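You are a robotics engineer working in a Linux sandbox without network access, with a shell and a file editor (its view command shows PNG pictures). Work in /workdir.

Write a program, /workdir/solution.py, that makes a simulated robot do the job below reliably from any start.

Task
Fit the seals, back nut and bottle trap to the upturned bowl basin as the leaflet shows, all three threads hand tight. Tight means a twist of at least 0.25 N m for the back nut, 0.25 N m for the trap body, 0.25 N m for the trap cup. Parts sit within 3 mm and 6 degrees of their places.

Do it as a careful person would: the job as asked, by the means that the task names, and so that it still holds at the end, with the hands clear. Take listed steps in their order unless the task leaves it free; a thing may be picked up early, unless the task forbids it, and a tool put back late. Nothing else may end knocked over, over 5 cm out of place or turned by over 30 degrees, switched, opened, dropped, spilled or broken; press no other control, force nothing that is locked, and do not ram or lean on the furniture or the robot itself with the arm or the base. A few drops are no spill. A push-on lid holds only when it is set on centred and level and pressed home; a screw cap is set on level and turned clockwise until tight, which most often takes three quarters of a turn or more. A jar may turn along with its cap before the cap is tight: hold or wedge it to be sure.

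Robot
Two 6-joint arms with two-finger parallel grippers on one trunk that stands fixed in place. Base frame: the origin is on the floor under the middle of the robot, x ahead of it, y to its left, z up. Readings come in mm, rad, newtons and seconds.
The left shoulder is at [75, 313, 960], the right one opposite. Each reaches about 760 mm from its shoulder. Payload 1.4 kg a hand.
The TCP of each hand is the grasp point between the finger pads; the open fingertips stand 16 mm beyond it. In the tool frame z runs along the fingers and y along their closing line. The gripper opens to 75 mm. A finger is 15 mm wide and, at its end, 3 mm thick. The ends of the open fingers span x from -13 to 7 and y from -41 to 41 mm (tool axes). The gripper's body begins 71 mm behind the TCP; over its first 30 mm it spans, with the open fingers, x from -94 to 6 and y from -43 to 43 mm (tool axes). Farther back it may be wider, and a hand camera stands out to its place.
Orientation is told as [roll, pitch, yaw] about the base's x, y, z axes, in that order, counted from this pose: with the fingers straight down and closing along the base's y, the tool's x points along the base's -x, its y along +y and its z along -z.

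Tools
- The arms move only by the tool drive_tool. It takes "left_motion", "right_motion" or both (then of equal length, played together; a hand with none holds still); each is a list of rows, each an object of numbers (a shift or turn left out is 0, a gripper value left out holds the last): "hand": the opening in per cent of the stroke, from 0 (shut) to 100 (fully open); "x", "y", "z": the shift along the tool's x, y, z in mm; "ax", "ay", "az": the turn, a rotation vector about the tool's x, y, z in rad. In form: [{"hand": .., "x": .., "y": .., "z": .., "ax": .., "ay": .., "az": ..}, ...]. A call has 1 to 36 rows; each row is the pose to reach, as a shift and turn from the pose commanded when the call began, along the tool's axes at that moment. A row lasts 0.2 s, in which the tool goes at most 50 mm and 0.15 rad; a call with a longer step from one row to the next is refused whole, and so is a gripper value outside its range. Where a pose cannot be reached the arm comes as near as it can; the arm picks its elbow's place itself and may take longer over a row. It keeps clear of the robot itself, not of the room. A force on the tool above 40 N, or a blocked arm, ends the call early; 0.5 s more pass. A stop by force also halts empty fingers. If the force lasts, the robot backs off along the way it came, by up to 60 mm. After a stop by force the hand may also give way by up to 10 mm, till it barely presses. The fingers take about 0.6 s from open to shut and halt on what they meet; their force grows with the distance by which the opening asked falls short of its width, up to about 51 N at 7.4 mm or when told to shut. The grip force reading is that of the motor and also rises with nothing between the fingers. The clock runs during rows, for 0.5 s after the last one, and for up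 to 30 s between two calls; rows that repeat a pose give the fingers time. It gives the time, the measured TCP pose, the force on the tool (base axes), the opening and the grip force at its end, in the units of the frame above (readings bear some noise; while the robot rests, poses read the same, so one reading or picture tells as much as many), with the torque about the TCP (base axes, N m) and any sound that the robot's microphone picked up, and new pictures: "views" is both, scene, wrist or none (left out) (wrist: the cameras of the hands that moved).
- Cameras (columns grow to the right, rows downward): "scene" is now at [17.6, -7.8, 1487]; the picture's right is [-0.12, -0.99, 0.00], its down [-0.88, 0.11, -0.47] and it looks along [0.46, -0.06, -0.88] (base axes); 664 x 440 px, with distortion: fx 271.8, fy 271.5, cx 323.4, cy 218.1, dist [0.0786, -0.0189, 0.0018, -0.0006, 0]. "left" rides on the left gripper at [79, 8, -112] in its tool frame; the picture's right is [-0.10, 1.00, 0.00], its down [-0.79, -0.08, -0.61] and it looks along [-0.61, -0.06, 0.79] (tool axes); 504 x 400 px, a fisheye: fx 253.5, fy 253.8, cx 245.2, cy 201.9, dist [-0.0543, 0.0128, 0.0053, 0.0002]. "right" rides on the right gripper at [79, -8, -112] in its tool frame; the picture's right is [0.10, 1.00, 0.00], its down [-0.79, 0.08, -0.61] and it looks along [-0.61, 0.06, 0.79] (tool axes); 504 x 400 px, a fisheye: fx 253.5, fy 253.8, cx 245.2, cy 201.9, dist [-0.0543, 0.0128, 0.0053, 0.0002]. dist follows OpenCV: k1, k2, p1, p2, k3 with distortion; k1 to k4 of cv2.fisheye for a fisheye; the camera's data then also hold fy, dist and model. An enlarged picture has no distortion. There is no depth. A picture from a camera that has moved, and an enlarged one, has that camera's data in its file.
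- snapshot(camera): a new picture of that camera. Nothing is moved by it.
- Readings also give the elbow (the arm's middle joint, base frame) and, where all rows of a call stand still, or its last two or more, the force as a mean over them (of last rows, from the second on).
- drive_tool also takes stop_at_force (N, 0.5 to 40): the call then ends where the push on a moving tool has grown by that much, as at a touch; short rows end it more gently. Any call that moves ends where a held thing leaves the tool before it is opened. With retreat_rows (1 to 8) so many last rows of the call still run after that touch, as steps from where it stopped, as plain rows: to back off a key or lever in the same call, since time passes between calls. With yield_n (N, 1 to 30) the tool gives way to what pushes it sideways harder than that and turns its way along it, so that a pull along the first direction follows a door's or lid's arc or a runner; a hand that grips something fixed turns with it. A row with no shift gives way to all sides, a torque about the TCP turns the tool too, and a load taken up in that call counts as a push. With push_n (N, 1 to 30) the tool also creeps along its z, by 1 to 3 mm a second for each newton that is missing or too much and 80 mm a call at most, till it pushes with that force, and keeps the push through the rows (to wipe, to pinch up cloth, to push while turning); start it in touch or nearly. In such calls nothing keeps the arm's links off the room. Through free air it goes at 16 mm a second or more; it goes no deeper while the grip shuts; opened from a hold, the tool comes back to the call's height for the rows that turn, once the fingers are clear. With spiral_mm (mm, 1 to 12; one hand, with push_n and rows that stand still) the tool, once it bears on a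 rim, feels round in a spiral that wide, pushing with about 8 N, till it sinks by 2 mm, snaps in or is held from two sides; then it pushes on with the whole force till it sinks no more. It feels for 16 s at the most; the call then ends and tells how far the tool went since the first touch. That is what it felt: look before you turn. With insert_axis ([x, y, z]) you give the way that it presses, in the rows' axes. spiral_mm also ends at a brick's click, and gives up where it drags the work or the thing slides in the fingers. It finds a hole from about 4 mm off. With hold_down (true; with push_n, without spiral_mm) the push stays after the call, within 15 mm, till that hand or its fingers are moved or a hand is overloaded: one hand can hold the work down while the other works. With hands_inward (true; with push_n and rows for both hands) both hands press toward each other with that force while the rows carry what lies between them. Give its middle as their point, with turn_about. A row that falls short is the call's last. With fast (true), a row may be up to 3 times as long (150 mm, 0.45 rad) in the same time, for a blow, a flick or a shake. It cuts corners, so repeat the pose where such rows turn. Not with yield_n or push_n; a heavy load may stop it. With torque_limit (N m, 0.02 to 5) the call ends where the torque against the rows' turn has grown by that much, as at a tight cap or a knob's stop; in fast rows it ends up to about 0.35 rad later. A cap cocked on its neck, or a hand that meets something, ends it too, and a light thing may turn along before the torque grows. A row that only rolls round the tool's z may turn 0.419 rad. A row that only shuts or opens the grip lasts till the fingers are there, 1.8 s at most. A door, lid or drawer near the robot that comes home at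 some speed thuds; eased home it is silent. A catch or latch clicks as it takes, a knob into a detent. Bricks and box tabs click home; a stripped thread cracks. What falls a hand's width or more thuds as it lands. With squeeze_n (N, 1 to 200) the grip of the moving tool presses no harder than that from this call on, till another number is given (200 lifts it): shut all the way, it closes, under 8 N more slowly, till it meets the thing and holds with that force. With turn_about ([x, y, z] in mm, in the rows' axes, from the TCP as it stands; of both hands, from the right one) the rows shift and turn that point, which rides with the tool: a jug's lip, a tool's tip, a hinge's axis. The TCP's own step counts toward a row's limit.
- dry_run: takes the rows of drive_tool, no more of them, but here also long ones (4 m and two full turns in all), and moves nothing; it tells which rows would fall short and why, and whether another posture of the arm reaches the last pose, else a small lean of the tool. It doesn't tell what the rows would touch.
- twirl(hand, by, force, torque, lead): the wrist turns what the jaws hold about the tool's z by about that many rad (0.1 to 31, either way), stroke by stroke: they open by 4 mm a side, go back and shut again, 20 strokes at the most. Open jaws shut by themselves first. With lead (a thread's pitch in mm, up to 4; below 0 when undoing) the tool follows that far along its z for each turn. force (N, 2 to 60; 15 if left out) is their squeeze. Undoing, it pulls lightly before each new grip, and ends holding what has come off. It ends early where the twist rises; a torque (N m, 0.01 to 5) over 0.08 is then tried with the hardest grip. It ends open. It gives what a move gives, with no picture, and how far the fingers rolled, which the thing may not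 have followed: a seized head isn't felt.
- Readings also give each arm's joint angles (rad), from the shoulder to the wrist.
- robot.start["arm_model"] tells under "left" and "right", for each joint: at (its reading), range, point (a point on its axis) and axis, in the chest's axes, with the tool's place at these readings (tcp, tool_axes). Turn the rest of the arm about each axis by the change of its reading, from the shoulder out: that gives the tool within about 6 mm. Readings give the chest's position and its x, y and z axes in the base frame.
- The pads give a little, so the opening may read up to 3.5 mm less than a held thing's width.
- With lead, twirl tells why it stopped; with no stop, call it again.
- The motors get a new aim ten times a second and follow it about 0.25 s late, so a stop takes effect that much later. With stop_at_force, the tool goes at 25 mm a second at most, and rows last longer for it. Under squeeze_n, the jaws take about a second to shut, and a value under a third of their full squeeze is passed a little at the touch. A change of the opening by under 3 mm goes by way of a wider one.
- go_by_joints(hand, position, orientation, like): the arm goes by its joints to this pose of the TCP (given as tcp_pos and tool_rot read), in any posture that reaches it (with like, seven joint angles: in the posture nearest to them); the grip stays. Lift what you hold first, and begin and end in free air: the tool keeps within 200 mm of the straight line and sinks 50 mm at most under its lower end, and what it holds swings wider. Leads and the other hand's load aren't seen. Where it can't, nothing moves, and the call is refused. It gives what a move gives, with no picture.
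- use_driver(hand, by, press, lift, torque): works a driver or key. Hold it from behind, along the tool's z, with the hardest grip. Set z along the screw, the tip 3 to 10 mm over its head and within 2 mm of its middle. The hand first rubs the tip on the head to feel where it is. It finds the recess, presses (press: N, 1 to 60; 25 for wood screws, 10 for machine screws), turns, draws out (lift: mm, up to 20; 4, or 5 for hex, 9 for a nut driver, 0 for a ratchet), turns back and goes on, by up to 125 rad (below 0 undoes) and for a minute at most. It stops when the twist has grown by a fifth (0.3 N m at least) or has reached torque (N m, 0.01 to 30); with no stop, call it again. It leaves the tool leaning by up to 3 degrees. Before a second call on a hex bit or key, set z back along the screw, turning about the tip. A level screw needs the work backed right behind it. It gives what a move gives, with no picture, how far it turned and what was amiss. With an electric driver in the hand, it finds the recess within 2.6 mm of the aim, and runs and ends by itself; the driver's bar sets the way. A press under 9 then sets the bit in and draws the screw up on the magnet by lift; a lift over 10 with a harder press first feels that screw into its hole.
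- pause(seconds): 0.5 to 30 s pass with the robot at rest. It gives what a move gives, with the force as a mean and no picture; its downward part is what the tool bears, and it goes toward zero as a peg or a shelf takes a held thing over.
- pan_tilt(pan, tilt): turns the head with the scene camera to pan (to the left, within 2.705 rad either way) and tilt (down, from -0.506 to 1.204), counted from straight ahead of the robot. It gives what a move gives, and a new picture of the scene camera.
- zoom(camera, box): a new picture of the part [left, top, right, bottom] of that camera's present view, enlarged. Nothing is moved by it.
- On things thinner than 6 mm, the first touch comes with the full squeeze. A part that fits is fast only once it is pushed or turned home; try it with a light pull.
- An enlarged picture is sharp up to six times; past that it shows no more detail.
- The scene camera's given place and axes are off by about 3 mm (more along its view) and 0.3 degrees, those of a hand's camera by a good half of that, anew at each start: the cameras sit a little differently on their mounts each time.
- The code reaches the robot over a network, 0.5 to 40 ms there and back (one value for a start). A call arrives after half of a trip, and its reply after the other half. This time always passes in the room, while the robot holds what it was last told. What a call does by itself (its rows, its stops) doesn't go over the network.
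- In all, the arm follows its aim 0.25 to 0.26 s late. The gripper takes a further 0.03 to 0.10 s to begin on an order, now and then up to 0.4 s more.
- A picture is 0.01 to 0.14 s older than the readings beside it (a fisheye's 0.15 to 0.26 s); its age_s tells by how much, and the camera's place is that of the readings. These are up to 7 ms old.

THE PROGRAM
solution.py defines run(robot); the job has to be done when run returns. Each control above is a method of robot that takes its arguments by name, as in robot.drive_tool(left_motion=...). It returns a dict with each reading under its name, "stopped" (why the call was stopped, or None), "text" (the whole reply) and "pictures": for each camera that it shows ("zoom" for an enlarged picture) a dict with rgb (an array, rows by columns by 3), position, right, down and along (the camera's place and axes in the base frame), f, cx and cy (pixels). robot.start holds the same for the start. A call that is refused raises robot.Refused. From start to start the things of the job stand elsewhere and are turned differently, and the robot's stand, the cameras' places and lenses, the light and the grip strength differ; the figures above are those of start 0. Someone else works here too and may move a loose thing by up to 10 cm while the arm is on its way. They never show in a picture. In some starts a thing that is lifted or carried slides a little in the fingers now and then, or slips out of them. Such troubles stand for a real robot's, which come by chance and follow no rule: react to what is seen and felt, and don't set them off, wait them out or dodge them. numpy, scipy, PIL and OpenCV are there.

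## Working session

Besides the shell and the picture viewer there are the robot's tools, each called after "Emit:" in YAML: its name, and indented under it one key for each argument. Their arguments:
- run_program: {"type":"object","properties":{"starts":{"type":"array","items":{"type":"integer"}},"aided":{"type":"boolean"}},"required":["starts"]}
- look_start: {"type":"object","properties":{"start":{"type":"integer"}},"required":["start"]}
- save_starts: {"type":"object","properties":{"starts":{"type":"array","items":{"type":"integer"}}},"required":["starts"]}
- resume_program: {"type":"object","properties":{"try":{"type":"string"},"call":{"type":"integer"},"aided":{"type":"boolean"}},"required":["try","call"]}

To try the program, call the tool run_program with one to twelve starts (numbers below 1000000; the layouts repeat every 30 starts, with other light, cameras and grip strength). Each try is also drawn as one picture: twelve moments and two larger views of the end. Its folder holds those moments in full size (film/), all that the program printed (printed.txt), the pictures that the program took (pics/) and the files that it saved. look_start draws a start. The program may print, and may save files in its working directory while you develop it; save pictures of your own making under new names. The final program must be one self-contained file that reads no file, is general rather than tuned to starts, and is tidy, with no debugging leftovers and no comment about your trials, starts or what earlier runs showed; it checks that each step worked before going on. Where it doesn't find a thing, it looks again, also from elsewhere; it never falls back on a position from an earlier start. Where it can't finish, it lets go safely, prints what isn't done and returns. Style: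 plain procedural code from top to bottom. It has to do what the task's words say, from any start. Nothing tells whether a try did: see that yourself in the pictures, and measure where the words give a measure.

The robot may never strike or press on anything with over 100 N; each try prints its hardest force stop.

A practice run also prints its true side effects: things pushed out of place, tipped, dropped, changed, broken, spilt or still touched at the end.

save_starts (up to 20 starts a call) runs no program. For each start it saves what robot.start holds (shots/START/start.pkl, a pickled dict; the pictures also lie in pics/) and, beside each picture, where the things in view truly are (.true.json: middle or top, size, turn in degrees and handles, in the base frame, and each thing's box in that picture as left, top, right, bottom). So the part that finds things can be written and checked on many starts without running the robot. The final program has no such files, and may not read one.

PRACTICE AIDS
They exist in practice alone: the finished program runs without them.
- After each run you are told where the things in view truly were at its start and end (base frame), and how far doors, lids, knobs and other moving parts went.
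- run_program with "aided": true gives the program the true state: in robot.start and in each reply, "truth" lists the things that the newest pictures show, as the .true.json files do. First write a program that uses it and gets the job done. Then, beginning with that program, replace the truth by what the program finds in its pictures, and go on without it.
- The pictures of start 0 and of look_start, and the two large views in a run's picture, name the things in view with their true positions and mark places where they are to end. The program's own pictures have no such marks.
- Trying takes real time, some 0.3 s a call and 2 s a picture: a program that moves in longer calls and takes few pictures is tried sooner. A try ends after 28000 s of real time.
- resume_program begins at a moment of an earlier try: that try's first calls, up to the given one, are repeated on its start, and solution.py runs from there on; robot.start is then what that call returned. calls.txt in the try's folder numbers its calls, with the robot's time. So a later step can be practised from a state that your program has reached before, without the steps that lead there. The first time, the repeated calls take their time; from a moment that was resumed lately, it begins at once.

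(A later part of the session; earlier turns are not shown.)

```bash
cd /workdir/dev && cat p8_job.py
```

```text
# ---------------------------------------------------------------- looking with a hand

def fingers(arm):
    return [({"tint": "plain", "opening": arm["opening"]}, tool_now(arm))]


def stack_things(world, stack):
    return [(shape, stack @ placing) for shape, placing in stack_group(world)]


def see_stack(arm, world, picture, guess, spread, blockers=()):
    """The basin's pose as this arm sees it, and its firmness."""
    best, wide = (guess, 0.0, None), max(20, 1.6 * spread)
    for start, width, slant in ((guess, spread, min(spread / 4, 6)), (guess, wide, min(wide / 4, 6)), (None, 16, 8)):
        sight = locate(picture, stack_group(world), best[0] if start is None else start, width, slant * DEG,
                       fingers(arm) + list(blockers), 4 * DEG)
        note('stack', arm, pic=picture, seen=sight[0], guess=guess, q=sight[1], F=sight[2], fitted=dict(world['fitted']), blockers=[b[1] for b in blockers])
        say('  stack', gap(guess, sight[0])[:3], np.degrees(gap(guess, sight[0])[3:]), sight[1])
        if sight[1] > best[1] + 0.05:
            best = sight
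        if best[1] > 0.5 + 0.006 * spread:
            break
    if best[1] < 0.45:
        raise RuntimeError("the basin isn't where it stood")
    return best[0], best[2]


def see_load(arm, picture, blockers=()):
    """Renew where the held part sits in the hand."""
    shape, tool, best = SHAPES[arm["load"]], tool_now(arm), (None, 0.35)
    for spread, slant, spin in ((4, 4 * DEG, 4 * DEG), (12, 16 * DEG, 30 * DEG)):
        seen, quality, _ = locate(picture, [(shape, frame())], tool @ arm["hold"], spread, slant,
                                  fingers(arm) + list(blockers), spin if shape["flats"] else 0.0)
        note('held', arm, name=arm["load"], pic=picture, seen=seen, guess=tool @ arm["hold"], q=quality)
        say('  held', gap(arm["hold"], inverse(tool) @ seen)[:3], np.degrees(gap(arm["hold"], inverse(tool) @ seen)[3:]), quality, arm['opening'])
        if quality > best[1] + 0.05:
            best = seen, quality
        if best[1] > 0.66:
            break
    if best[0] is None or not grips(arm, arm["load"]):
        raise RuntimeError("it doesn't sit in the hand as it did")
    arm["hold"] = inverse(tool) @ best[0]


def see_load_and_stack(arm, world, stack, spread):
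    """Look at the held part and the stack in one picture; gives the stack's pose and its firmness."""
    shape, part = SHAPES[arm["load"]], tool_now(arm) @ arm["hold"]
    middle = min(load_height(arm, stack), stack_top(world)) - 10 + shape["height"] / 3
    picture = hand_picture(arm, apply(stack, UP * middle), 58 + shape["height"] / 3)
    seen, firmness = see_stack(arm, world, picture, stack, spread, [(shape, part)])
    see_load(arm, picture, stack_things(world, seen))
    return seen, firmness


def see_fitted(arm, world, name, placing, stack, spread):
    """Look for a part near a placing on the stack; gives the stack's pose, the part's placing and how sure that is."""
    shape = SHAPES[name]
    under = {"fitted": {other: pose for other, pose in world["fitted"].items() if other != name}}
    picture = hand_picture(arm, apply(stack, UP * (placing[2, 3] + shape["height"] / 3 - 8)),
                           52 + shape["height"] / 3 + spread)
    stack = see_stack(arm, under, picture, stack, spread, [(shape, stack @ placing)])[0]
    blockers = fingers(arm) + stack_things(under, stack)
    doubt = np.array([0.3, 0.3, 5, 0.005, 0.005, 0.2] if name in THREADED else [1.2, 1.2, 5, 0.025, 0.025, 0.2])
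    fits = [refine(picture, [(shape, frame())], stack @ raised(placing, up) @ frame(rotation=turn(z=spin)),
                   stack @ placing, doubt, blockers)
            for up in (-3, 0, 3) for spin in (np.arange(-30, 30, 12) * DEG if shape["flats"] else [0.0])]
    seen, sureness, _ = max(fits, key=lambda fit: fit[1] - 0.02 * abs(gap(stack @ placing, fit[0])[2]))
    note('fitted', arm, name=name, pic=picture, seen=seen, stack=stack, q=sureness, fitted=under['fitted'])
    say('  fitted', name, (inverse(stack) @ seen)[:3, 3], np.degrees(heading(seen)), sureness, truth(name))
    return stack, frame((inverse(stack) @ seen)[:3, 3], turn(z=heading(inverse(stack) @ seen))), sureness


def calibrate(arm, world):
    """Learn where a hand's camera sits from the sight of its fingers, and how the arm errs from views of the basin."""
    top = apply(world["basin"], UP * stack_top(world))
    balls, cylinders = hand_balls(arm["hand"]), posts(world)
    for back in range(0, 300, 40):
        views = [(top + UP * 60 - turn(z=bearing)[:, 0] * back, bearing, tilt)
                 for bearing in np.arange(-90, 91, 10) * DEG for tilt in np.arange(15, 60, 10) * DEG]
        views = [view for view in views if ease(world, arm["hand"], view[:1], *view[1:], balls, cylinders) > 0.1]
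        if len(views) > 5:
            break
    else:
        raise RuntimeError("the hand can't get a view of the basin")
    arm["terms"], arm["doubt"], spreads = np.zeros(15), np.diag(ARM_DOUBT ** 2), [32, 12, 10]
    for share in (0.5, 0.17, 0.83, 0.35, 0.65, 0.0):
        travel(arm, world, tool_for(*views[int(share * len(views))]))
        if len(spreads) == 3:
            tool = tool_now(arm)
            seen, quality, _ = locate(hand_picture(arm, apply(tool, (0, 0, -3)), 56),
                                      [(finger_pair(arm["opening"]), frame())], tool, 7, 0.1 * DEG)
            say('  fingers', (inverse(tool) @ seen)[:3, 3], quality)
            if quality > 0.7:
                arm["mount"] = frame(-(inverse(tool) @ seen)[:3, 3]) @ arm["mount"]
        picture = hand_picture(arm, top - UP * 25, 65 + spreads[0] + back / 4)
        with contextlib.suppress(RuntimeError):
            learn(arm, *see_stack(arm, world, picture, world["basin"], spreads[0]), world["basin"][:3, 3], (1, 1, 1))
            del spreads[0]
        if not spreads:
            arm["calibrated"] = True
            return
    raise RuntimeError("the hand's camera doesn't find the basin")


# ---------------------------------------------------------------- handling a part

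PARKED = {"left": ((230, 500, 990), 30 * DEG), "right": ((230, -500, 990), -30 * DEG)}


def travel(arm, world, goal):
    """Go to a tool pose: straight up, across by the joints at the lowest clear height, straight down."""
    start, balls = tool_now(arm), hand_balls(arm["hand"], arm["opening"]) + [0, 0, 0, 1]
    cylinders = np.vstack([posts(world), (0, 0, 2000, world["basin"][2, 3] + 50)])
    if arm["load"]:
        balls = np.vstack([balls, np.r_[apply(arm["hold"], UP * 20), 36]])
    routes = []
    for height in min(start[2, 3], goal[2, 3]) + np.arange(0, 300, 20):
        first, last = (raised(pose, max(0.0, height - pose[2, 3])) for pose in (start, goal))
        if routes and min(room_at(arm, first), room_at(arm, last)) < min(0, room_at(arm, start), room_at(arm, goal)):
            break
        ends = joints_at(arm, first), joints_at(arm, last)
        across = np.linspace(*ends, int(max(abs(ends[1] - ends[0]) / [0.07, 0.07, 0.09, 0.12, 0.12, 0.12])) + 2)
        room = min(clearance(world, arm["hand"], joints, balls, cylinders) for joints in across)
        routes.append((room, line(arm, first, 20) + [ends[0], *across, ends[1]] + line(arm, goal, 15, last)))
        if room > 25:
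            break
    arm["parked"] = False
    say('  travel', arm['hand'], goal[:3, 3], len(routes), max(route[0] for route in routes))
    drive(arm, max(routes, key=lambda route: route[0])[1])


def park(arm, world):
    if not arm["parked"]:
        travel(arm, world, tool_for(*PARKED[arm["hand"]], 0.0))
        arm["parked"] = True


def busy_hand(arms):
    return next((hand for hand, arm in arms.items() if not arm["parked"]), None)


def take_over(arms, world, hand):
    """Give the table to one arm."""
    if busy_hand(arms) not in (None, hand):
        park(arms[busy_hand(arms)], world)
    if not arms[hand]["calibrated"]:
        calibrate(arms[hand], world)
    return arms[hand]


def grips(arm, name):
    return -5 < arm["opening"] - GRIPS[name][0] < 8


def shut(arm, name, force):
    send(arm, [arm["aim"]] * 4, grip=0.0, squeeze_n=force)
    say('  grip', arm['opening'], arm['reply'][arm['hand'] + '_finger_force'])
    if not grips(arm, name):
        raise RuntimeError("the fingers missed it")


def let_go(arm):
    """Take the strain out of the arm, so that it stays put, and open the fingers."""
    arm["load"] = None
    send(arm, [resting(arm, arm["aim"], arm["read"])] * 2)
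    send(arm, [arm["aim"]] * 4, grip=OPEN)


def grasp(arm, name, place, goal):
    """Go down to a tool pose, take the part that lies at place and lift it."""
    drive(arm, line(arm, goal, 5))
    settle(arm, goal, 1.0)
    shut(arm, name, 60)
    tool = tool_now(arm)
    arm["load"] = name
    arm["hold"] = inverse(tool) @ place @ frame(rotation=turn(z=heading(tool) + 30 * DEG - heading(place)))
    arm["hold"][1, 3] = 0
    drive(arm, line(arm, raised(tool, 30), 8))
    see_load(arm, hand_picture(arm, apply(tool_now(arm) @ arm["hold"], UP * SHAPES[name]["height"] / 2), 50))


def pick(arm, world, name, tilt, bearing):
    """Close in on a loose part by sight and take it."""
    shape, place, tips = SHAPES[name], world["loose"][name], pick_height(world, name)
    travel(arm, world, tool_for(place[:3, 3] + UP * (shape["height"] + 30), bearing, tilt))
    for spread in (26, 6):
        picture = hand_picture(arm, apply(place, UP * shape["height"] / 2),
                               shape["radius"] + shape["height"] / 3 + spread + 8)
        seen, quality, firmness = locate(picture, [(shape, frame())], place, spread, 1.5 * DEG, fingers(arm),
                                         16 * DEG if shape["flats"] else 0.0)
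        note('part', arm, name=name, pic=picture, seen=seen, guess=place, q=quality, F=firmness)
        say('  part', name, gap(place, seen)[:3], np.degrees(gap(place, seen)[3:]), quality, truth(name))
        if quality < least_match(name):
            raise RuntimeError("it isn't where it lay")
        if shape["flats"]:
            bearing += wrapped(heading(seen) - heading(place), 60 * DEG)
        place = learn(arm, seen, firmness, world["loose"][name][:3, 3], (8, 8, 2.5))
        if spread > 6:
            nearer = tool_for(place[:3, 3] + UP * (max(tips, shape["height"] - 10) + 14), bearing, tilt)
            drive(arm, line(arm, nearer, 8))
    del world["loose"][name]
    grasp(arm, name, place, tool_for(place[:3, 3] + UP * tips, bearing, tilt))


def load_height(arm, base):
    return (inverse(base) @ tool_now(arm) @ arm["hold"])[2, 3]


def carrying_pose(arm, base, height, tilt, bearing):
    """The tool pose that puts the held part on the axis of a base pose, with its underside at a height."""
    rotation = tool_for(np.zeros(3), bearing, tilt)[:3, :3]
    rotation = turn(*np.cross(rotation @ arm["hold"][:3, 2], base[:3, 2])) @ rotation
    return frame(apply(base, UP * height) - rotation @ arm["hold"][:3, 3], rotation)


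def sink(arm, base, floor, limit, drift=0.0):
    """Lower the held part to a height over a base pose, pressing up to limit (N) where it sticks.

    Each step also goes sideways by drift (mm, base axes), and the push leans that way.
    """
    rotation, press = tool_now(arm)[:3, :3], 0.0
    for _ in range(20):
        before = load_height(arm, base)
        if before < floor + 1 or press > limit:
            break
        step = min(before - floor, 4 if press else 12)
        place = apply(tool_now(arm), arm["hold"][:3, 3]) - UP * step + drift
        follow(arm, line(arm, frame(place - rotation @ arm["hold"][:3, 3], rotation), 3), press * (0.4 * drift - UP))
        say('    sink', press, before, load_height(arm, base))
        press = 0.0 if before - load_height(arm, base) > 0.45 * step else press + 1.0
    anchor_aim(arm)


def set_down(arm, world, spot, tilt, bearing):
    """Stand the held part on a free spot of the table."""
    name = arm["load"]
    travel(arm, world, carrying_pose(arm, frame(spot), 18, tilt, bearing))
    sink(arm, frame(spot), -8, 1.0)
    part = tool_now(arm) @ arm["hold"]
    let_go(arm)
    world["loose"][name], world["at stack"] = frame([*part[:2, 3], spot[2]], turn(z=heading(part))), None
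    say('  set down', spot, part[:3, 3], truth(name))


def shoulder_arc(arm, joints, depths):
    """Joint angles that lower the hand by these depths with the shoulder alone."""
    reach = length(chain(arm["hand"], joints)[0][:2, 3] - ARM_FOOT[arm["hand"]][:2]) - SHOULDER
    return joints + np.outer(depths, [0, 1 / reach, 0, 0, 0, 0])


def line_up(arm, world, stack, aside, tilt, bearing):
    """Bring the held part by sight onto the shoulder's arc that passes aside of the middle of the stack's mouth."""
    mouth = FITS[arm["load"]][0]
    for attempt in range(6):
        stack = see_load_and_stack(arm, world, stack, 4)[0]
        hover = np.clip(load_height(arm, stack) - mouth, 2.5, 5.0)
        entry = frame(aside) @ carrying_pose(arm, stack, mouth, tilt, bearing)
        if room_at(arm, entry) < -1:
            raise RuntimeError("it has swung too far in the fingers")
        goal = tool_at(arm, shoulder_arc(arm, joints_at(arm, entry), [-hover])[0])
        miss = gap(tool_now(arm) @ arm["hold"], goal @ arm["hold"])
        say('  miss', miss[:3], np.degrees(miss[3:]), hover)
        if length(miss[:3] * [1, 1, 0.3]) < 0.5 + 0.12 * attempt and length(miss[3:5]) < 1.5 * DEG:
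            break
        settle(arm, goal, 0.4, arm["hold"][:3, 3])
    return stack


def put_on(arm, world, tilt, bearing):
    """Thread the held part onto the stack and let it go once it is seen to be down.

    A slanting hand yields outward when the part meets resistance, which jams a flat part on the near side of the
    thread and frees it on the far side; so flat parts are kept inward.
    """
    name, top = arm["load"], stack_top(world)
    mouth, rest, lowest = FITS[name]
    outward, flat = turn(z=bearing)[:, 0], SHAPES[name]["height"] < 20
    travel(arm, world, carrying_pose(arm, world["basin"], top + 22, tilt, bearing))
    world["at stack"] = name
    stack = learn(arm, *see_load_and_stack(arm, world, world["basin"], 9), world["basin"][:3, 3], (1.2, 1.2, 1.2))
    above, near = (carrying_pose(arm, stack, height, tilt, bearing) for height in (top + 11, mouth + 5))
    drive(arm, line(arm, above, 5) + line(arm, near, 5, above))
    settle(arm, near, 0.6, arm["hold"][:3, 3])
    entered = False
    for aside in (0, 0, -0.9, 0.9, -1.6, 1.6):
        if not entered:
            stack = line_up(arm, world, stack, outward * (aside - 0.6 * flat), tilt, bearing)
            say('  truth', truth(name))
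            follow(arm, shoulder_arc(arm, joints_now(arm), [2, 4, 6, 8]))
        floor = max(rest + (2 if name in SLIDING else -1.5), lowest - apply(inverse(arm["hold"]), (7, 0, 16))[2])
        sink(arm, stack, max(floor, mouth - 9) if name in SLIDING else floor, 4.5 if entered else 3.0, -outward * flat)
        if name in SLIDING:
            sink(arm, stack, floor, 0.0, -outward)
        stack = see_load_and_stack(arm, world, stack, 5)[0]
        placing = inverse(stack) @ tool_now(arm) @ arm["hold"]
        say('  put', turn(z=-bearing) @ stack[:3, :3] @ placing[:3, 3], np.degrees(lean(placing)), floor, truth(name))
        entered = length(placing[:2, 3]) < min(3.0, 2 * (mouth - 1.2 - placing[2, 3]))
        down = placing[2, 3] < max(max(rest, floor) + 2.5, (mouth - 8) * (name in SLIDING))
        if entered and down and lean(placing) < 5 * DEG:
            let_go(arm)
            return
        goal = carrying_pose(arm, stack, placing[2, 3] + 1 if entered else mouth + 4, tilt, bearing)
        follow(arm, line(arm, goal, 3), rest=not entered)
    raise RuntimeError("it won't go onto the stack")


def hover_over_stack(arm, world, tilt, bearing, height):
    travel(arm, world, tool_for(apply(world["basin"], UP * (height + 22)), bearing, tilt))


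def check_seat(arm, world, name, tilt, bearing):
    """Look whether a part that was let go over the stack sits in its place, and put it on anew if it hangs there."""
    shape, rest, top = SHAPES[name], FITS[name][1], stack_top(world)
    hover_over_stack(arm, world, tilt, bearing, max(top, rest + shape["height"]))
    stack, placing, sureness = see_fitted(arm, world, name, frame(UP * rest), world["basin"], 8)
    if sureness > 0.5 and abs(placing[2, 3] - rest) < 2.5:
        placing[2, 3] = rest
        world["fitted"][name] = placing
        return True
    guess = stack @ frame(UP * (top + rest) / 2)
    picture = hand_picture(arm, apply(guess, UP * shape["height"] / 2), 65 + shape["height"] / 3)
    seen, quality, _ = locate(picture, [(shape, frame())], guess, (top - rest) / 2 + 8, 24 * DEG,
                              fingers(arm) + stack_things(world, stack), 30 * DEG if shape["flats"] else 0.0)
    note('part', arm, name=name, pic=picture, seen=seen, guess=guess, q=quality)
    say('  hanging', (inverse(stack) @ seen)[:3, 3], np.degrees(lean(seen)), quality)
    if quality < 0.5:
        world["at stack"] = None
        raise RuntimeError("it is neither seen on the table nor on the stack")
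    tips = max(seen[2, 3] + GRIPS[name][1], stack[2, 3] + FITS[name][2])
    grasp(arm, name, seen, tool_for([*seen[:2, 3], tips], bearing, tilt))
    put_on(arm, world, tilt, bearing)
    return False


def fit(arms, world, name):
    """Bring a part to its seat on the stack, by way of the table if no one grip reaches both places."""
    fitting = ways_to_fit(world, name)
    if not fitting:
        raise RuntimeError("neither arm reaches the top of the basin")
    if world["at stack"] == name or name not in world["loose"]:
        (hand, tilt), (_, onto) = max(fitting.items(), key=lambda way: way[1][0])
        arm = take_over(arms, world, hand)
    else:
        limits = [max(ways.values())[0] - 0.08 for ways in (fitting, ways_to_take(world, name, TABLE_POSTURES))]
        if plan_move(world, name, fitting)[0] < min(0.2, *limits):
            hand, tilt, bearing, spot, onto = plan_relay(world, name, fitting)
            say('# relay', name, hand, np.degrees([tilt, bearing, onto]), spot)
            arm = take_over(arms, world, hand)
            pick(arm, world, name, tilt, bearing)
            set_down(arm, world, spot, tilt, onto)
        easy, hand, tilt, bearing, onto = plan_move(world, name, fitting, busy_hand(arms))
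        say('#', name, easy, hand, np.degrees([tilt, bearing, onto]))
        if easy < -0.15:
            raise RuntimeError("neither arm can bring it to the basin")
        arm = take_over(arms, world, hand)
        pick(arm, world, name, tilt, bearing)
        put_on(arm, world, tilt, onto)
    if not any(check_seat(arm, world, name, tilt, onto) for _ in range(3)):
        raise RuntimeError("it won't stay in its seat")


# ---------------------------------------------------------------- turning a thread

TIGHT_TWIST = 0.42


def turn_held(arm, centre, angle, press, **options):
    """Screw a gripped part clockwise about its axis, which passes centre (tool axes); gives the twist (N m) at the end."""
    start = tool_now(arm)
    angles = np.linspace(0, angle, int(angle / (5 * DEG)) + 2)[1:]
    path = [raised(spun(start, apply(start, centre), -turned), -LEAD * turned) for turned in angles]
    if follow(arm, [joints_at(arm, pose) for pose in path], -UP * press, **options)[0]:
        return math.inf
    return arm["reply"][arm["hand"] + "_ft_torque"][2]


def stroke(arm, centre, last, slack, press):
    """Turn a gripped part to the bearing last: by slack in one go, then in small steps. Gives True once it is tight."""
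    angle = min(slack, wrapped(heading(tool_now(arm)) - last))
    if angle > 8 * DEG:
        twist = turn_held(arm, centre, angle, press, torque_limit=0.6)
        say('   turn', np.degrees(angle), twist)
        arm["idle twists"].append(min(twist, 0.4))
    twists = []
    while wrapped(heading(tool_now(arm)) - last) > 5 * DEG and len(twists) < 30:
        twists.append(turn_held(arm, centre, 6 * DEG, press) - np.median(arm["idle twists"]))
        say('   step', np.degrees(heading(tool_now(arm))), twists[-1], np.median(arm["idle twists"]), truth(None))
        if twists[-1] > TIGHT_TWIST or (len(twists) > 3 and min(twists[-4:]) > 0.75 * TIGHT_TWIST):
            return True
    return False


def tighten(arms, world, name):
    """Screw a part down stroke by stroke until the twist rises, and see that it has come down all the way."""
    hand, tilt, first, last = plan_strokes(world, name, busy_hand(arms))
    say('# strokes', name, hand, np.degrees([tilt, first, last]))
    arm, placing, home = take_over(arms, world, hand), world["fitted"][name], FITS[name][1] - THREAD_LENGTH
    hover_over_stack(arm, world, tilt, first, stack_top(world))
    stack, lowest, turned, press, tight = world["basin"], placing[2, 3], 0.0, 1.0, False
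    for count in range(70):
        if count < 2 or count % 4 == 1 or tight:
            stack, seen, sureness = see_fitted(arm, world, name, placing, stack, 4 if count else 8)
            if sureness > 0.5:
                press = 2.5 if seen[2, 3] > lowest + 1.2 else 1.0
                placing = world["fitted"][name] = frame(UP * max(seen[2, 3], lowest - 0.4), seen[:3, :3])
            if tight:
                break
        point = apply(stack, UP * (placing[2, 3] + GRIPS[name][1]))
        if count:
            settle(arm, tool_for(point, begin, tilt), 1.5)
            shut(arm, name, 60)
            before, centre = heading(tool_now(arm)), apply(inverse(tool_now(arm)), point) * [1, 0, 1]
            tight = stroke(arm, centre, last, (min(lowest, placing[2, 3]) - home) / LEAD - 70 * DEG, press)
            after = heading(tool_now(arm))
            turned += wrapped(before - after)
            lowest, height = (max(home, z - wrapped(before - after) * LEAD) for z in (lowest, placing[2, 3]))
            placing = world["fitted"][name] = frame(UP * height, turn(z=after + 30 * DEG - heading(stack)))
            say('   stroke', count, np.degrees([before, after, turned]), height, truth(name))
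            let_go(arm)
        begin = first
        if SHAPES[name]["flats"]:
            begin += wrapped(heading(stack @ placing) + 50 * DEG - first, 60 * DEG) - 20 * DEG
        if turned > 1.7 * THREAD_LENGTH / LEAD:
            break
        if not count:
            above = tool_for(apply(stack, UP * (stack_top(world) + 15)), begin, tilt)
            drive(arm, line(arm, above, 8) + line(arm, tool_for(point, begin, tilt), 8, above))
        elif not tight:
            bearings = np.linspace(after, begin, int(abs(begin - after) / (6.5 * DEG)) + 2)[1:]
            drive(arm, [joints_at(arm, tool_for(point, bearing, tilt)) for bearing in bearings])
    if not tight:
        raise RuntimeError("it turns without getting tight")
    if placing[2, 3] > home + 1.8:
        raise RuntimeError("it is stuck before it is down")
    placing[2, 3] = home


# ---------------------------------------------------------------- the job

PANS = [(-0.1, 0.25, -0.45), (0.1, -0.35, 0.45), (-0.25, 0.3, -0.6), (0.0, 0.5, -0.5), (-0.15, 0.2, -0.4)]


def withdraw(arms, world):
    """Stand down whatever a hand holds, open the fingers and take the arms away from the table."""
    for arm in arms.values():
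        anchor_aim(arm)
        if arm["load"] and grips(arm, arm["load"]):
            tilt = np.clip(math.atan2(-arm["hold"][0, 2], -arm["hold"][2, 2]), -20 * DEG, 50 * DEG)
            arm["hold"][:3, :3] = tool_for(np.zeros(3), 0.0, tilt)[:3, :3].T
            for spot in free_spots(world, arm["load"], tool_now(arm)[:3, 3] - [80, 0, 0]):
                easy, bearing = way_to_set_down(world, arm["load"], (arm["hand"], tilt), spot)
                if easy > 0.3:
                    set_down(arm, world, spot, tilt, bearing)
                    break
        if not arm["parked"]:
            let_go(arm)
            park(arm, world)


def run(robot):
    arms = {hand: new_arm(robot, hand) for hand in ARM_FOOT}
    world = {"fitted": {}, "loose": {}, "ribs": 0.0, "board": np.zeros((0, 4)), "at stack": None}
    steps = [(work, name) for name in ORDER for work in (fit, tighten) if work is fit or name in THREADED]
    failures, surveyed = 0, False
    note('start', None, arms=arms, world=world)
    for arm in arms.values():
        with contextlib.suppress(RuntimeError):
            anchor_aim(arm)
            drive(arm, line(arm, tool_for(*PARKED[arm["hand"]], 0.0), 45), grip=OPEN)
    while steps and failures < len(PANS):
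        work, name = steps[0]
        try:
            if failures or not surveyed:
                withdraw(arms, world)
                survey(robot, world, PANS[failures])
                surveyed = True
            work(arms, world, name)
            steps, failures = steps[1:], 0
            say('## done', work.__name__, name, truth(name))
        except (RuntimeError, robot.Refused) as trouble:
            print(f"Trying to {work.__name__} the {name}: {trouble}.")
            say('## FAILED', work.__name__, name, trouble)
            failures += 1
    for _ in range(3):
        with contextlib.suppress(RuntimeError, robot.Refused):
            withdraw(arms, world)
    if steps:
        print("Not done: " + ", ".join(f"{work.__name__} the {name}" for work, name in steps) + ".")
    else:
        print("All parts are seen in their seats, and all three threads were felt to be tight.")
```

```bash
cd /workdir/dev && cat p1_geom.py p6_survey.py; cat rec.py
```

```text
"""Fit the seals, back nut and bottle trap to the waste of an upturned basin.

Lengths are in mm and angles in rad. A pose is a 4x4 matrix; the origin of a part is the
middle of its underside as it is fitted, and its z runs up its axis.
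"""
import contextlib
import math

import cv2
import numpy as np
from scipy.spatial.transform import Rotation

DEG = math.pi / 180
UP = np.array([0.0, 0.0, 1.0])


# ---------------------------------------------------------------- poses

def turn(x=0.0, y=0.0, z=0.0):
    return cv2.Rodrigues(np.array([x, y, z], float))[0]


def turn_vector(rotation):
    return cv2.Rodrigues(rotation)[0].ravel()


def frame(position=(0, 0, 0), rotation=np.eye(3)):
    pose = np.eye(4)
    pose[:3, :3], pose[:3, 3] = rotation, position
    return pose


def inverse(pose):
    return frame(-pose[:3, :3].T @ pose[:3, 3], pose[:3, :3].T)


def apply(pose, points):
    return np.asarray(points, float) @ pose[:3, :3].T + pose[:3, 3]


def nudged(pose, step):
    """The pose shifted by step[:3] and turned about its own origin by step[3:], in base axes."""
    return frame(pose[:3, 3] + step[:3], turn(*step[3:]) @ pose[:3, :3])


def raised(pose, height):
    return frame((0, 0, height)) @ pose


def spun(pose, point, angle):
    """The pose turned about the vertical through a point."""
    return frame(point, turn(z=angle)) @ frame(-point) @ pose


def gap(start, end):
    """The step that nudges start to end."""
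    return np.concatenate([end[:3, 3] - start[:3, 3], turn_vector(end[:3, :3] @ start[:3, :3].T)])


def length(vectors):
    return np.sqrt(np.einsum("...i,...i", vectors, vectors))


def unit(vectors):
    return vectors / (length(vectors)[..., None] + 1e-9)


def lean(pose):
    return math.acos(min(1.0, max(-1.0, pose[2, 2])))


def heading(pose):
    """The bearing of a pose about the vertical, taken from its y axis."""
    return math.atan2(-pose[0, 1], pose[1, 1])


def wrapped(angle, period=2 * math.pi):
    return (angle + period / 2) % period - period / 2


# ---------------------------------------------------------------- surveying the table

ORDER = ["thick seal", "slip washer", "back nut", "stepped washer", "trap body", "dip tube", "cup seal", "trap cup"]
WASHERS = ["slip washer", "stepped washer", "cup seal"]
BOARD_TOP, RIB_TOP = 9.0, 15.0
ROUGH_TABLE_HEIGHT = 730.0


def least_match(name):
    """The share of its edges that a part on the table shows at the least; the cup mirrors the table."""
    return 0.42 if name == "trap cup" else 0.55


def on_level(picture, pixels, height):
    """Where the rays through pixels meet the level plane at a height."""
    camera = camera_pose(picture)
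    slopes = (np.asarray(pixels, float) - [picture["cx"], picture["cy"]]) / picture["f"]
    rays = slopes @ camera[:3, :2].T + camera[:3, 2]
    return camera[:3, 3] + rays * (height - camera[2, 3]) / np.minimum(rays[..., 2:], -0.05)


def disc(radius):
    return cv2.getStructuringElement(cv2.MORPH_ELLIPSE, (2 * int(radius) + 1,) * 2)


def opened(mask, radius):
    """The mask without whatever is too narrow for a disc."""
    return cv2.morphologyEx(mask, cv2.MORPH_OPEN, disc(radius))


def largest_patch(mask):
    _, labels, sizes, _ = cv2.connectedComponentsWithStats(np.uint8(mask))
    return np.uint8(labels == 1 + sizes[1:, cv2.CC_STAT_AREA].argmax())


def head_view(robot, pan):
    """An undistorted picture from the head, with masks of the bare table and of large and small things on it."""
    picture = robot.pan_tilt(pan=pan, tilt=1.0)["pictures"]["scene"]
    lens = np.array([[picture["f"], 0, picture["cx"]], [0, picture["fy"], picture["cy"]], [0, 0, 1]])
    rgb = cv2.GaussianBlur(cv2.undistort(picture["rgb"], lens, np.array(picture["dist"], float)), (0, 0), 0.7)
    colour = np.log(rgb + 15.0)
    green = colour[..., 1] - colour[..., 0]
    table = np.uint8(green > np.percentile(green, [45, 92]) @ [0.55, 0.45])
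    outline = cv2.convexHull(cv2.findNonZero(largest_patch(opened(table, 2))))
    top = cv2.fillConvexPoly(np.zeros_like(table), outline, 1)
    even = abs(colour - np.log(cv2.medianBlur(rgb, 35) + 15.0)).max(2) < 0.25
    bare = largest_patch(opened(top & table & even, 1))
    per_mm = picture["f"] / (picture["position"][2] - ROUGH_TABLE_HEIGHT)
    large = opened(top & opened(1 - bare, 55 * per_mm), 30 * per_mm)
    small = cv2.erode(top, disc(3)) & (1 - bare) & (1 - cv2.dilate(large, disc(18 * per_mm)))
    return {**picture, "rgb": rgb, "per_mm": per_mm, "bare": bare, "large": large, "small": small}


def bare_share(view, middle, radius):
    """How much of a level circle on the table is seen to be bare."""
    angles = np.linspace(0, 2 * math.pi, 24, endpoint=False)
    pixels = project(view, middle + radius * np.c_[np.cos(angles), np.sin(angles), 0 * angles])
    columns, rows = np.clip(np.round(pixels), 0, np.array(view["bare"].shape[::-1]) - 1).astype(int).T
    return view["bare"][rows, columns].mean()


def peaks(field, least, apart):
    """Pixels of the highest places in a field, some way apart."""
    field, found = field.copy(), []
    while field.max() > least and len(found) < 40:
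        found.append(cv2.minMaxLoc(field)[3])
        cv2.circle(field, found[-1], int(apart), 0, -1)
    return found


def head_picture(robot, view, middle, radius):
    half = view["f"] * radius / length(middle - view["position"])
    centre = np.clip(project(view, middle), half, np.array(view["bare"].shape[::-1]) - half)
    return robot.zoom(camera="scene", box=np.r_[centre - half, centre + half].tolist())["pictures"]["zoom"]


def cropped(picture, middle, radius):
    """The piece of a picture about a place, or None if it doesn't show all of it."""
    half = picture["f"] * radius / ((middle - picture["position"]) @ picture["along"])
    left, top, right, bottom = (np.tile(project(picture, middle), 2) + [-half, -half, half, half]).astype(int)
    if min(left, top) < 0 or bottom > picture["rgb"].shape[0] or right > picture["rgb"].shape[1]:
        return None
    return {**picture, "rgb": picture["rgb"][top:bottom, left:right], "cx": picture["cx"] - left, "cy": picture["cy"] - top}


def stack_group(world):
    return BASIN + [(SHAPES[name], pose) for name, pose in world["fitted"].items()]


def find_basin(robot, world, view):
    """The basin is a wide round thing with bare table about it; its size tells the table's height."""
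    middles = peaks(cv2.distanceTransform(view["large"], cv2.DIST_L2, 5), 50 * view["per_mm"], 90 * view["per_mm"])
    guesses = [on_level(view, pixel, ROUGH_TABLE_HEIGHT + 25) - UP * 25 for pixel in middles]
    for guess in sorted(guesses, key=lambda place: -bare_share(view, place, 155))[:4]:
        picture = head_picture(robot, view, guess + UP * 40, 160)
        seen, quality, _ = locate(picture, stack_group(world), frame(guess), 70, 0.3 * DEG)
        note('basin',pic=picture,seen=seen,q=quality)
        if quality > 0.45:
            return frame(seen[:3, 3])
    return None


def fit_standing(view, picture, name, middle, table):
    """The likeliest place of a part near the line of sight through middle, and how sure it is."""
    shape = SHAPES[name]
    group, half, spin = [(shape, frame())], UP * shape["height"] / 2, 30 * DEG if shape["flats"] else 0.0
    level = table + RIB_TOP * (name in WASHERS)

    def standing(point):
        return on_level(picture, project(picture, point), level + half[2]) - half

    guess = frame(standing(middle))
    edges = contour(picture, group, guess)
    if len(edges) < 25:
        return 0.0, guess
    trial = search(picture, edges, guess, 32, 0.0, spin, depths=False)[0]
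    trial[:3, 3] = standing(trial[:3, 3] + half)
    seen, quality, _ = refine(picture, group, trial, trial, np.array([9, 9, 1, 0.005, 0.005, spin + 0.001]), ())
    if name not in WASHERS:
        quality *= min(1.0, 0.35 + bare_share(view, seen[:3, 3], 45))
    elif bare_share(view, seen[:3, 3], 38) > 0.6:
        level = table
    return quality, frame(standing(seen[:3, 3] + half), turn(z=heading(seen)))


def try_shapes(robot, view, table, fits):
    """Add to each part's list of fits how well its shape matches each small thing in a view."""
    pictures, thickness = [], cv2.GaussianBlur(np.float32(view["small"]), (0, 0), 16 * view["per_mm"])
    for spot in peaks(thickness, 0.25, 42 * view["per_mm"]):
        middle = on_level(view, spot, table + 15)
        if min(length(middle - foot) for foot in ARM_FOOT.values()) > 850:
            continue
        picture = next(filter(None, (cropped(picture, middle, 72) for picture in pictures)), None)
        if picture is None:
            pictures.append(head_picture(robot, view, middle, 170))
            picture = cropped(pictures[-1], middle, 72) or pictures[-1]
        for name in fits:
            fits[name].append(fit_standing(view, picture, name, middle, table))


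def share_out(fits):
    """The best fit for each part, with no two parts in one place."""
    shares = []
    for order in (list(fits), list(fits)[::-1]):
        taken = {}
        for name in order:
            free = [fit for fit in fits[name] if fit[0] > 0.4
                    and all(length(gap(fit[1], other[1])[:2]) > 36 for other in taken.values())]
            if free:
                taken[name] = max(free, key=lambda fit: fit[0])
        shares.append(taken)
    return max(shares, key=lambda taken: sum(fit[0] for fit in taken.values()))


def map_fixtures(world, view):
    """Cover the robot's own plate, the foot of the leaflet and the washers' board with upright cylinders."""
    table = world["basin"][2, 3]
    rows = [(43.0, y, 120.0, 900.0) for y in np.arange(-360, 361, 45)]
    pixels = np.argwhere(view["large"])[:, ::-1]
    beyond = on_level(view, pixels, table + 25) - apply(world["basin"], UP * 25)
    pixels = pixels[(length(beyond) > 165) & (length(beyond) < 450) & (beyond[:, 0] > -100)]
    for column in np.unique(pixels[:, 0])[::8]:
        foot = on_level(view, (column, pixels[pixels[:, 0] == column, 1].max()), table)
        rows.append((*(foot + 30 * unit((foot - view["position"]) * [1, 1, 0]))[:2], 30.0, table + 270))
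    world["fixtures"] = np.array(rows)
    row = np.array([world["loose"][name][:2, 3] for name in WASHERS
                    if name in world["loose"] and world["loose"][name][2, 3] > table + BOARD_TOP])
    if len(row) == len(WASHERS):
        along = np.linalg.svd(row - row.mean(0))[2]
        world["ribs"] = math.atan2(along[0, 1], along[0, 0])
        world["board"] = np.array([(*(row.mean(0) + [u, v] @ along), 20.0, table + BOARD_TOP)
                                   for u in np.linspace(-102, 102, 9) for v in (-25, 25)])


def survey(robot, world, pans):
    """Find the basin and the loose parts with the head, turning it through pans until all are clearly seen."""
    fits, basin = {name: [] for name in ORDER if name not in world["fitted"]}, None
    for pan in pans:
        view = head_view(robot, pan)
        if basin is None:
            basin = find_basin(robot, world, view)
            if basin is None:
                continue
            world["basin"], world["view"] = basin, view
        try_shapes(robot, view, basin[2, 3], fits)
        found = share_out(fits)
        world["loose"] = {name: fit[1] for name, fit in found.items()}
        map_fixtures(world, world["view"])
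        note('view', view=view, found=found)
        say('survey', pan, basin[:3, 3], [(name[:7], fit[1][:3, 3].round(), round(float(fit[0]), 2)) for name, fit in found.items()])
        if all(name in found and found[name][0] > least_match(name) for name in fits):
            break
    if basin is None:
        raise RuntimeError("the basin is nowhere to be seen")


import pickle, time, os
np.set_printoptions(suppress=True,linewidth=250,formatter={"float":lambda v:"%.2f"%v})
LOG=[]; TRUTH={}; NOTES=[]; SAID=[]; CLOCK=[0.0]
def light(r):
    return {k:v for k,v in r.items() if k!='pictures'}
class Rec:
    def __init__(s,robot):
        s.r=robot; s.start=robot.start; s.Refused=robot.Refused; LOG.append(('start',{},robot.start,None)); s.see(robot.start)
    def see(s,r):
        for t in r.get('truth',[]): TRUTH[t['name']]=dict(t,call=len(LOG))
        CLOCK[0]=r.get('t',CLOCK[0])
    def __getattr__(s,n):
        f=getattr(s.r,n)
        def g(**k):
            r=f(**k); s.see(r); LOG.append((n,k,light(r) if k.get('camera') in('left','right') else r,dict(tag=None))); return r
        return g
def truth(n):
    if n is None:
        t=TRUTH.get('bowl basin'); return t and (t['centre'][:2],t['yaw'])
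    t=TRUTH.get(n); return t and f"T{t['centre'][:2]} z{t['foot_top_z'][0]-725:.0f} yaw{t['yaw']:.0f} tilt{t['tilt']}"+('' if t['call']>=len(LOG)-1 else ' old')
def note(kind,arm=None,**k):
    if kind=='start': return
    if arm: k.update(tool=tool_now(arm),hand=arm['hand'],opening=arm['opening'],read=arm['read'],terms=arm['terms'],mount=arm['mount'])
    NOTES.append(dict(k,kind=kind,call=len(LOG)-1))
def say(*a):
    SAID.append(f"{CLOCK[0]:.0f}s c{len(LOG)-1} n{len(NOTES)-1} "+' '.join('%.2f'%x if isinstance(x,(float,np.floating)) else str(x) for x in a))
def dump():
    open('trace.txt','w').write('\n'.join(SAID)+f'\ncpu {time.process_time():.0f}\n')
    pickle.dump(LOG,open('log.pkl','wb')); pickle.dump(NOTES,open('notes.pkl','wb'))
job=run
def run(robot):
    try: job(Rec(robot))
    finally: dump()
cv2.setNumThreads(1)
import ctypes
    for _n in ('scipy_openblas_set_num_threads64_','scipy_openblas_set_num_threads','openblas_set_num_threads','openblas_set_num_threads64_'):
        try: getattr(ctypes.CDLL(_l),_n)(1)
        except Exception: pass
```

```bash
cd /workdir/runs && ls -d 028* && head -70 028_start220/trace.txt | cut -c1-220
```

```text
028_start213
028_start214
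028_start216
028_start217
028_start219
028_start220
028_start221
028_start222
028_start225
028_start226
028_start235
028_start239
9s c14 n1 survey -0.10 [535.14 -150.86 724.36] [('thick s', array([558.00, 237.00, 724.00]), 0.89), ('slip wa', array([365.00, 186.00, 739.00]), 0.75), ('back nu', array([670.00, 86.00, 724.00]), 0.95), ('stepped', array
9s c14 n1 # thick seal 0.56 left [47.50 -10.00 -40.00]
9s c14 n1   travel left [528.18 -145.01 913.28] 1 59.00
46s c17 n1   fingers [1.94 -0.48 0.07] 0.95
46s c18 n2   stack [5.74 -34.86 19.71] [-6.91 -5.49 -0.00] 0.22
46s c18 n3   stack [5.60 -40.05 30.82] [-7.47 -2.02 -0.01] 0.32
46s c18 n4   stack [2.06 -32.53 35.48] [-6.61 -4.00 -0.06] 0.85
46s c18 n4   travel left [532.03 -142.31 913.28] 1 25.41
62s c20 n5   stack [3.83 -4.66 6.74] [-1.01 -2.16 0.01] 0.82
62s c20 n5   travel left [526.60 -147.75 913.28] 1 45.63
66s c22 n6   stack [-1.06 0.88 4.85] [-0.92 -0.49 0.00] 0.86
66s c22 n6   travel left [550.85 238.29 779.23] 4 29.72
73s c24 n7   part thick seal [-14.35 4.16 -0.99] [0.09 0.02 -0.00] 0.79 T[557.0, 237.0] z0 yaw-32 tilt0
76s c26 n8   part thick seal [1.30 1.95 1.25] [-0.00 -0.49 0.00] 0.92 T[557.0, 237.0] z0 yaw-32 tilt0
82s c30 n8   grip 55.90 58.80
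84s c32 n9   held [1.06 -0.13 -0.56] [0.11 0.21 -0.12] 0.87 55.90
84s c32 n9   travel left [530.88 -147.07 878.41] 8 35.06
91s c34 n10   stack [0.19 1.85 -0.62] [-0.35 0.23 -0.10] 0.86
91s c34 n11   held [-0.01 -0.05 0.16] [0.01 0.09 -0.01] 0.85 55.90
102s c42 n12   stack [-1.67 -1.25 0.03] [-0.04 -0.19 0.01] 0.81
102s c42 n13   held [-0.01 0.01 0.01] [-0.02 0.02 0.02] 0.75 55.70
102s c42 n13   miss [-1.88 -1.96 0.06] [-0.29 -0.78 0.15] 4.87
106s c45 n14   stack [-0.21 -0.35 -0.29] [-0.03 0.07 0.00] 0.80
106s c45 n15   held [0.01 0.01 -0.02] [0.02 0.03 -0.02] 0.74 55.70
106s c45 n15   miss [-0.29 -0.08 0.05] [0.12 -1.17 0.72] 4.90
106s c45 n15   truth T[536.0, -151.0] z118 yaw-63 tilt1
110s c47 n15     sink 0.00 118.19 111.89
112s c48 n15     sink 0.00 111.89 110.78
114s c49 n15     sink 1.00 110.78 110.49
115s c50 n15     sink 2.00 110.49 110.65
116s c51 n15     sink 3.00 110.65 108.74
118s c52 n15     sink 0.00 108.74 111.26
120s c53 n15     sink 1.00 111.26 110.50
121s c54 n15     sink 2.00 110.50 109.81
123s c55 n15     sink 3.00 109.81 109.41
126s c57 n15     sink 0.00 111.56 110.03
127s c59 n16   stack [-2.80 -1.50 -0.81] [0.05 0.07 0.00] 0.78
127s c59 n17   held [0.14 -0.01 -0.21] [-0.01 1.54 -0.03] 0.76 55.70
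127s c59 n17   put [0.69 0.78 112.10] 1.48 76 T[536.0, -151.0] z111 yaw-63 tilt1
131s c61 n17     sink 0.00 115.33 111.79
133s c62 n17     sink 1.00 111.79 111.69
134s c63 n17     sink 2.00 111.69 111.83
136s c64 n17     sink 3.00 111.83 101.11
139s c66 n17     sink 0.00 103.21 97.01
141s c67 n17     sink 0.00 97.01 89.53
143s c68 n17     sink 0.00 89.53 82.47
145s c69 n17     sink 0.00 82.47 81.25
145s c71 n18   stack [-0.10 1.53 1.44] [0.00 -0.04 0.01] 0.75
145s c71 n19   held [0.01 -0.00 -0.02] [0.06 0.33 -0.08] 0.75 55.70
145s c71 n19   put [0.29 0.34 81.95] 0.26 76 T[536.0, -151.0] z82 yaw-62 tilt0
149s c73 n19   travel left [529.73 -146.31 876.33] 5 43.61
152s c75 n20   stack [-1.78 0.24 -1.08] [-0.27 0.21 0.01] 0.81
152s c75 n21   fitted thick seal [0.16 -0.11 74.03] 0.12 0.92 T[535.0, -150.0] z74 yaw-62 tilt0
152s c75 n21 ## done fit thick seal T[535.0, -150.0] z74 yaw-62 tilt0
152s c75 n21 # slip washer 0.81 right [30.00 60.76 20.00]
152s c75 n21   travel left [230.43 500.25 1006.00] 2 34.77
166s c77 n21   travel right [533.53 -151.44 915.63] 1 59.00
172s c79 n21   fingers [3.35 0.88 -0.85] 0.94
172s c80 n22   stack [-9.94 -1.41 -2.96] [0.64 3.57 0.01] 0.74
172s c80 n22   travel right [533.66 -150.00 915.63] 1 64.38
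180s c82 n23   stack [5.47 1.86 3.27] [-0.10 -0.08 -0.04] 0.75
180s c82 n23   travel right [534.55 -152.47 915.63] 1 61.56
186s c83 n23   FAR [-13.79 -4.27 9.52] [-0.04 0.27 -3.05 5.21 -0.11 0.02]
189s c85 n23   FAR [-22.76 -6.45 -12.89] [0.00 1.99 -1.62 6.24 -0.17 0.00]
190s c86 n23 ## FAILED fit slip washer the arm is held up
193s c90 n23   travel right [230.43 -500.25 1006.00] 1 79.75
200s c99 n25 survey 0.10 [535.34 -150.91 724.08] [('slip wa', array([365.00, 186.00, 739.00]), 0.76), ('back nu', array([670.00, 86.00, 724.00]), 0.94), ('stepped', array([372.00, 111.00, 739.00]), 0.77), ('trap bo', arr
200s c99 n25 # slip washer 0.81 right [30.00 60.74 20.00]
200s c99 n25   travel right [533.73 -151.50 915.34] 1 59.00
229s c101 n25   fingers [-0.01 0.00 -0.01] 0.96
```

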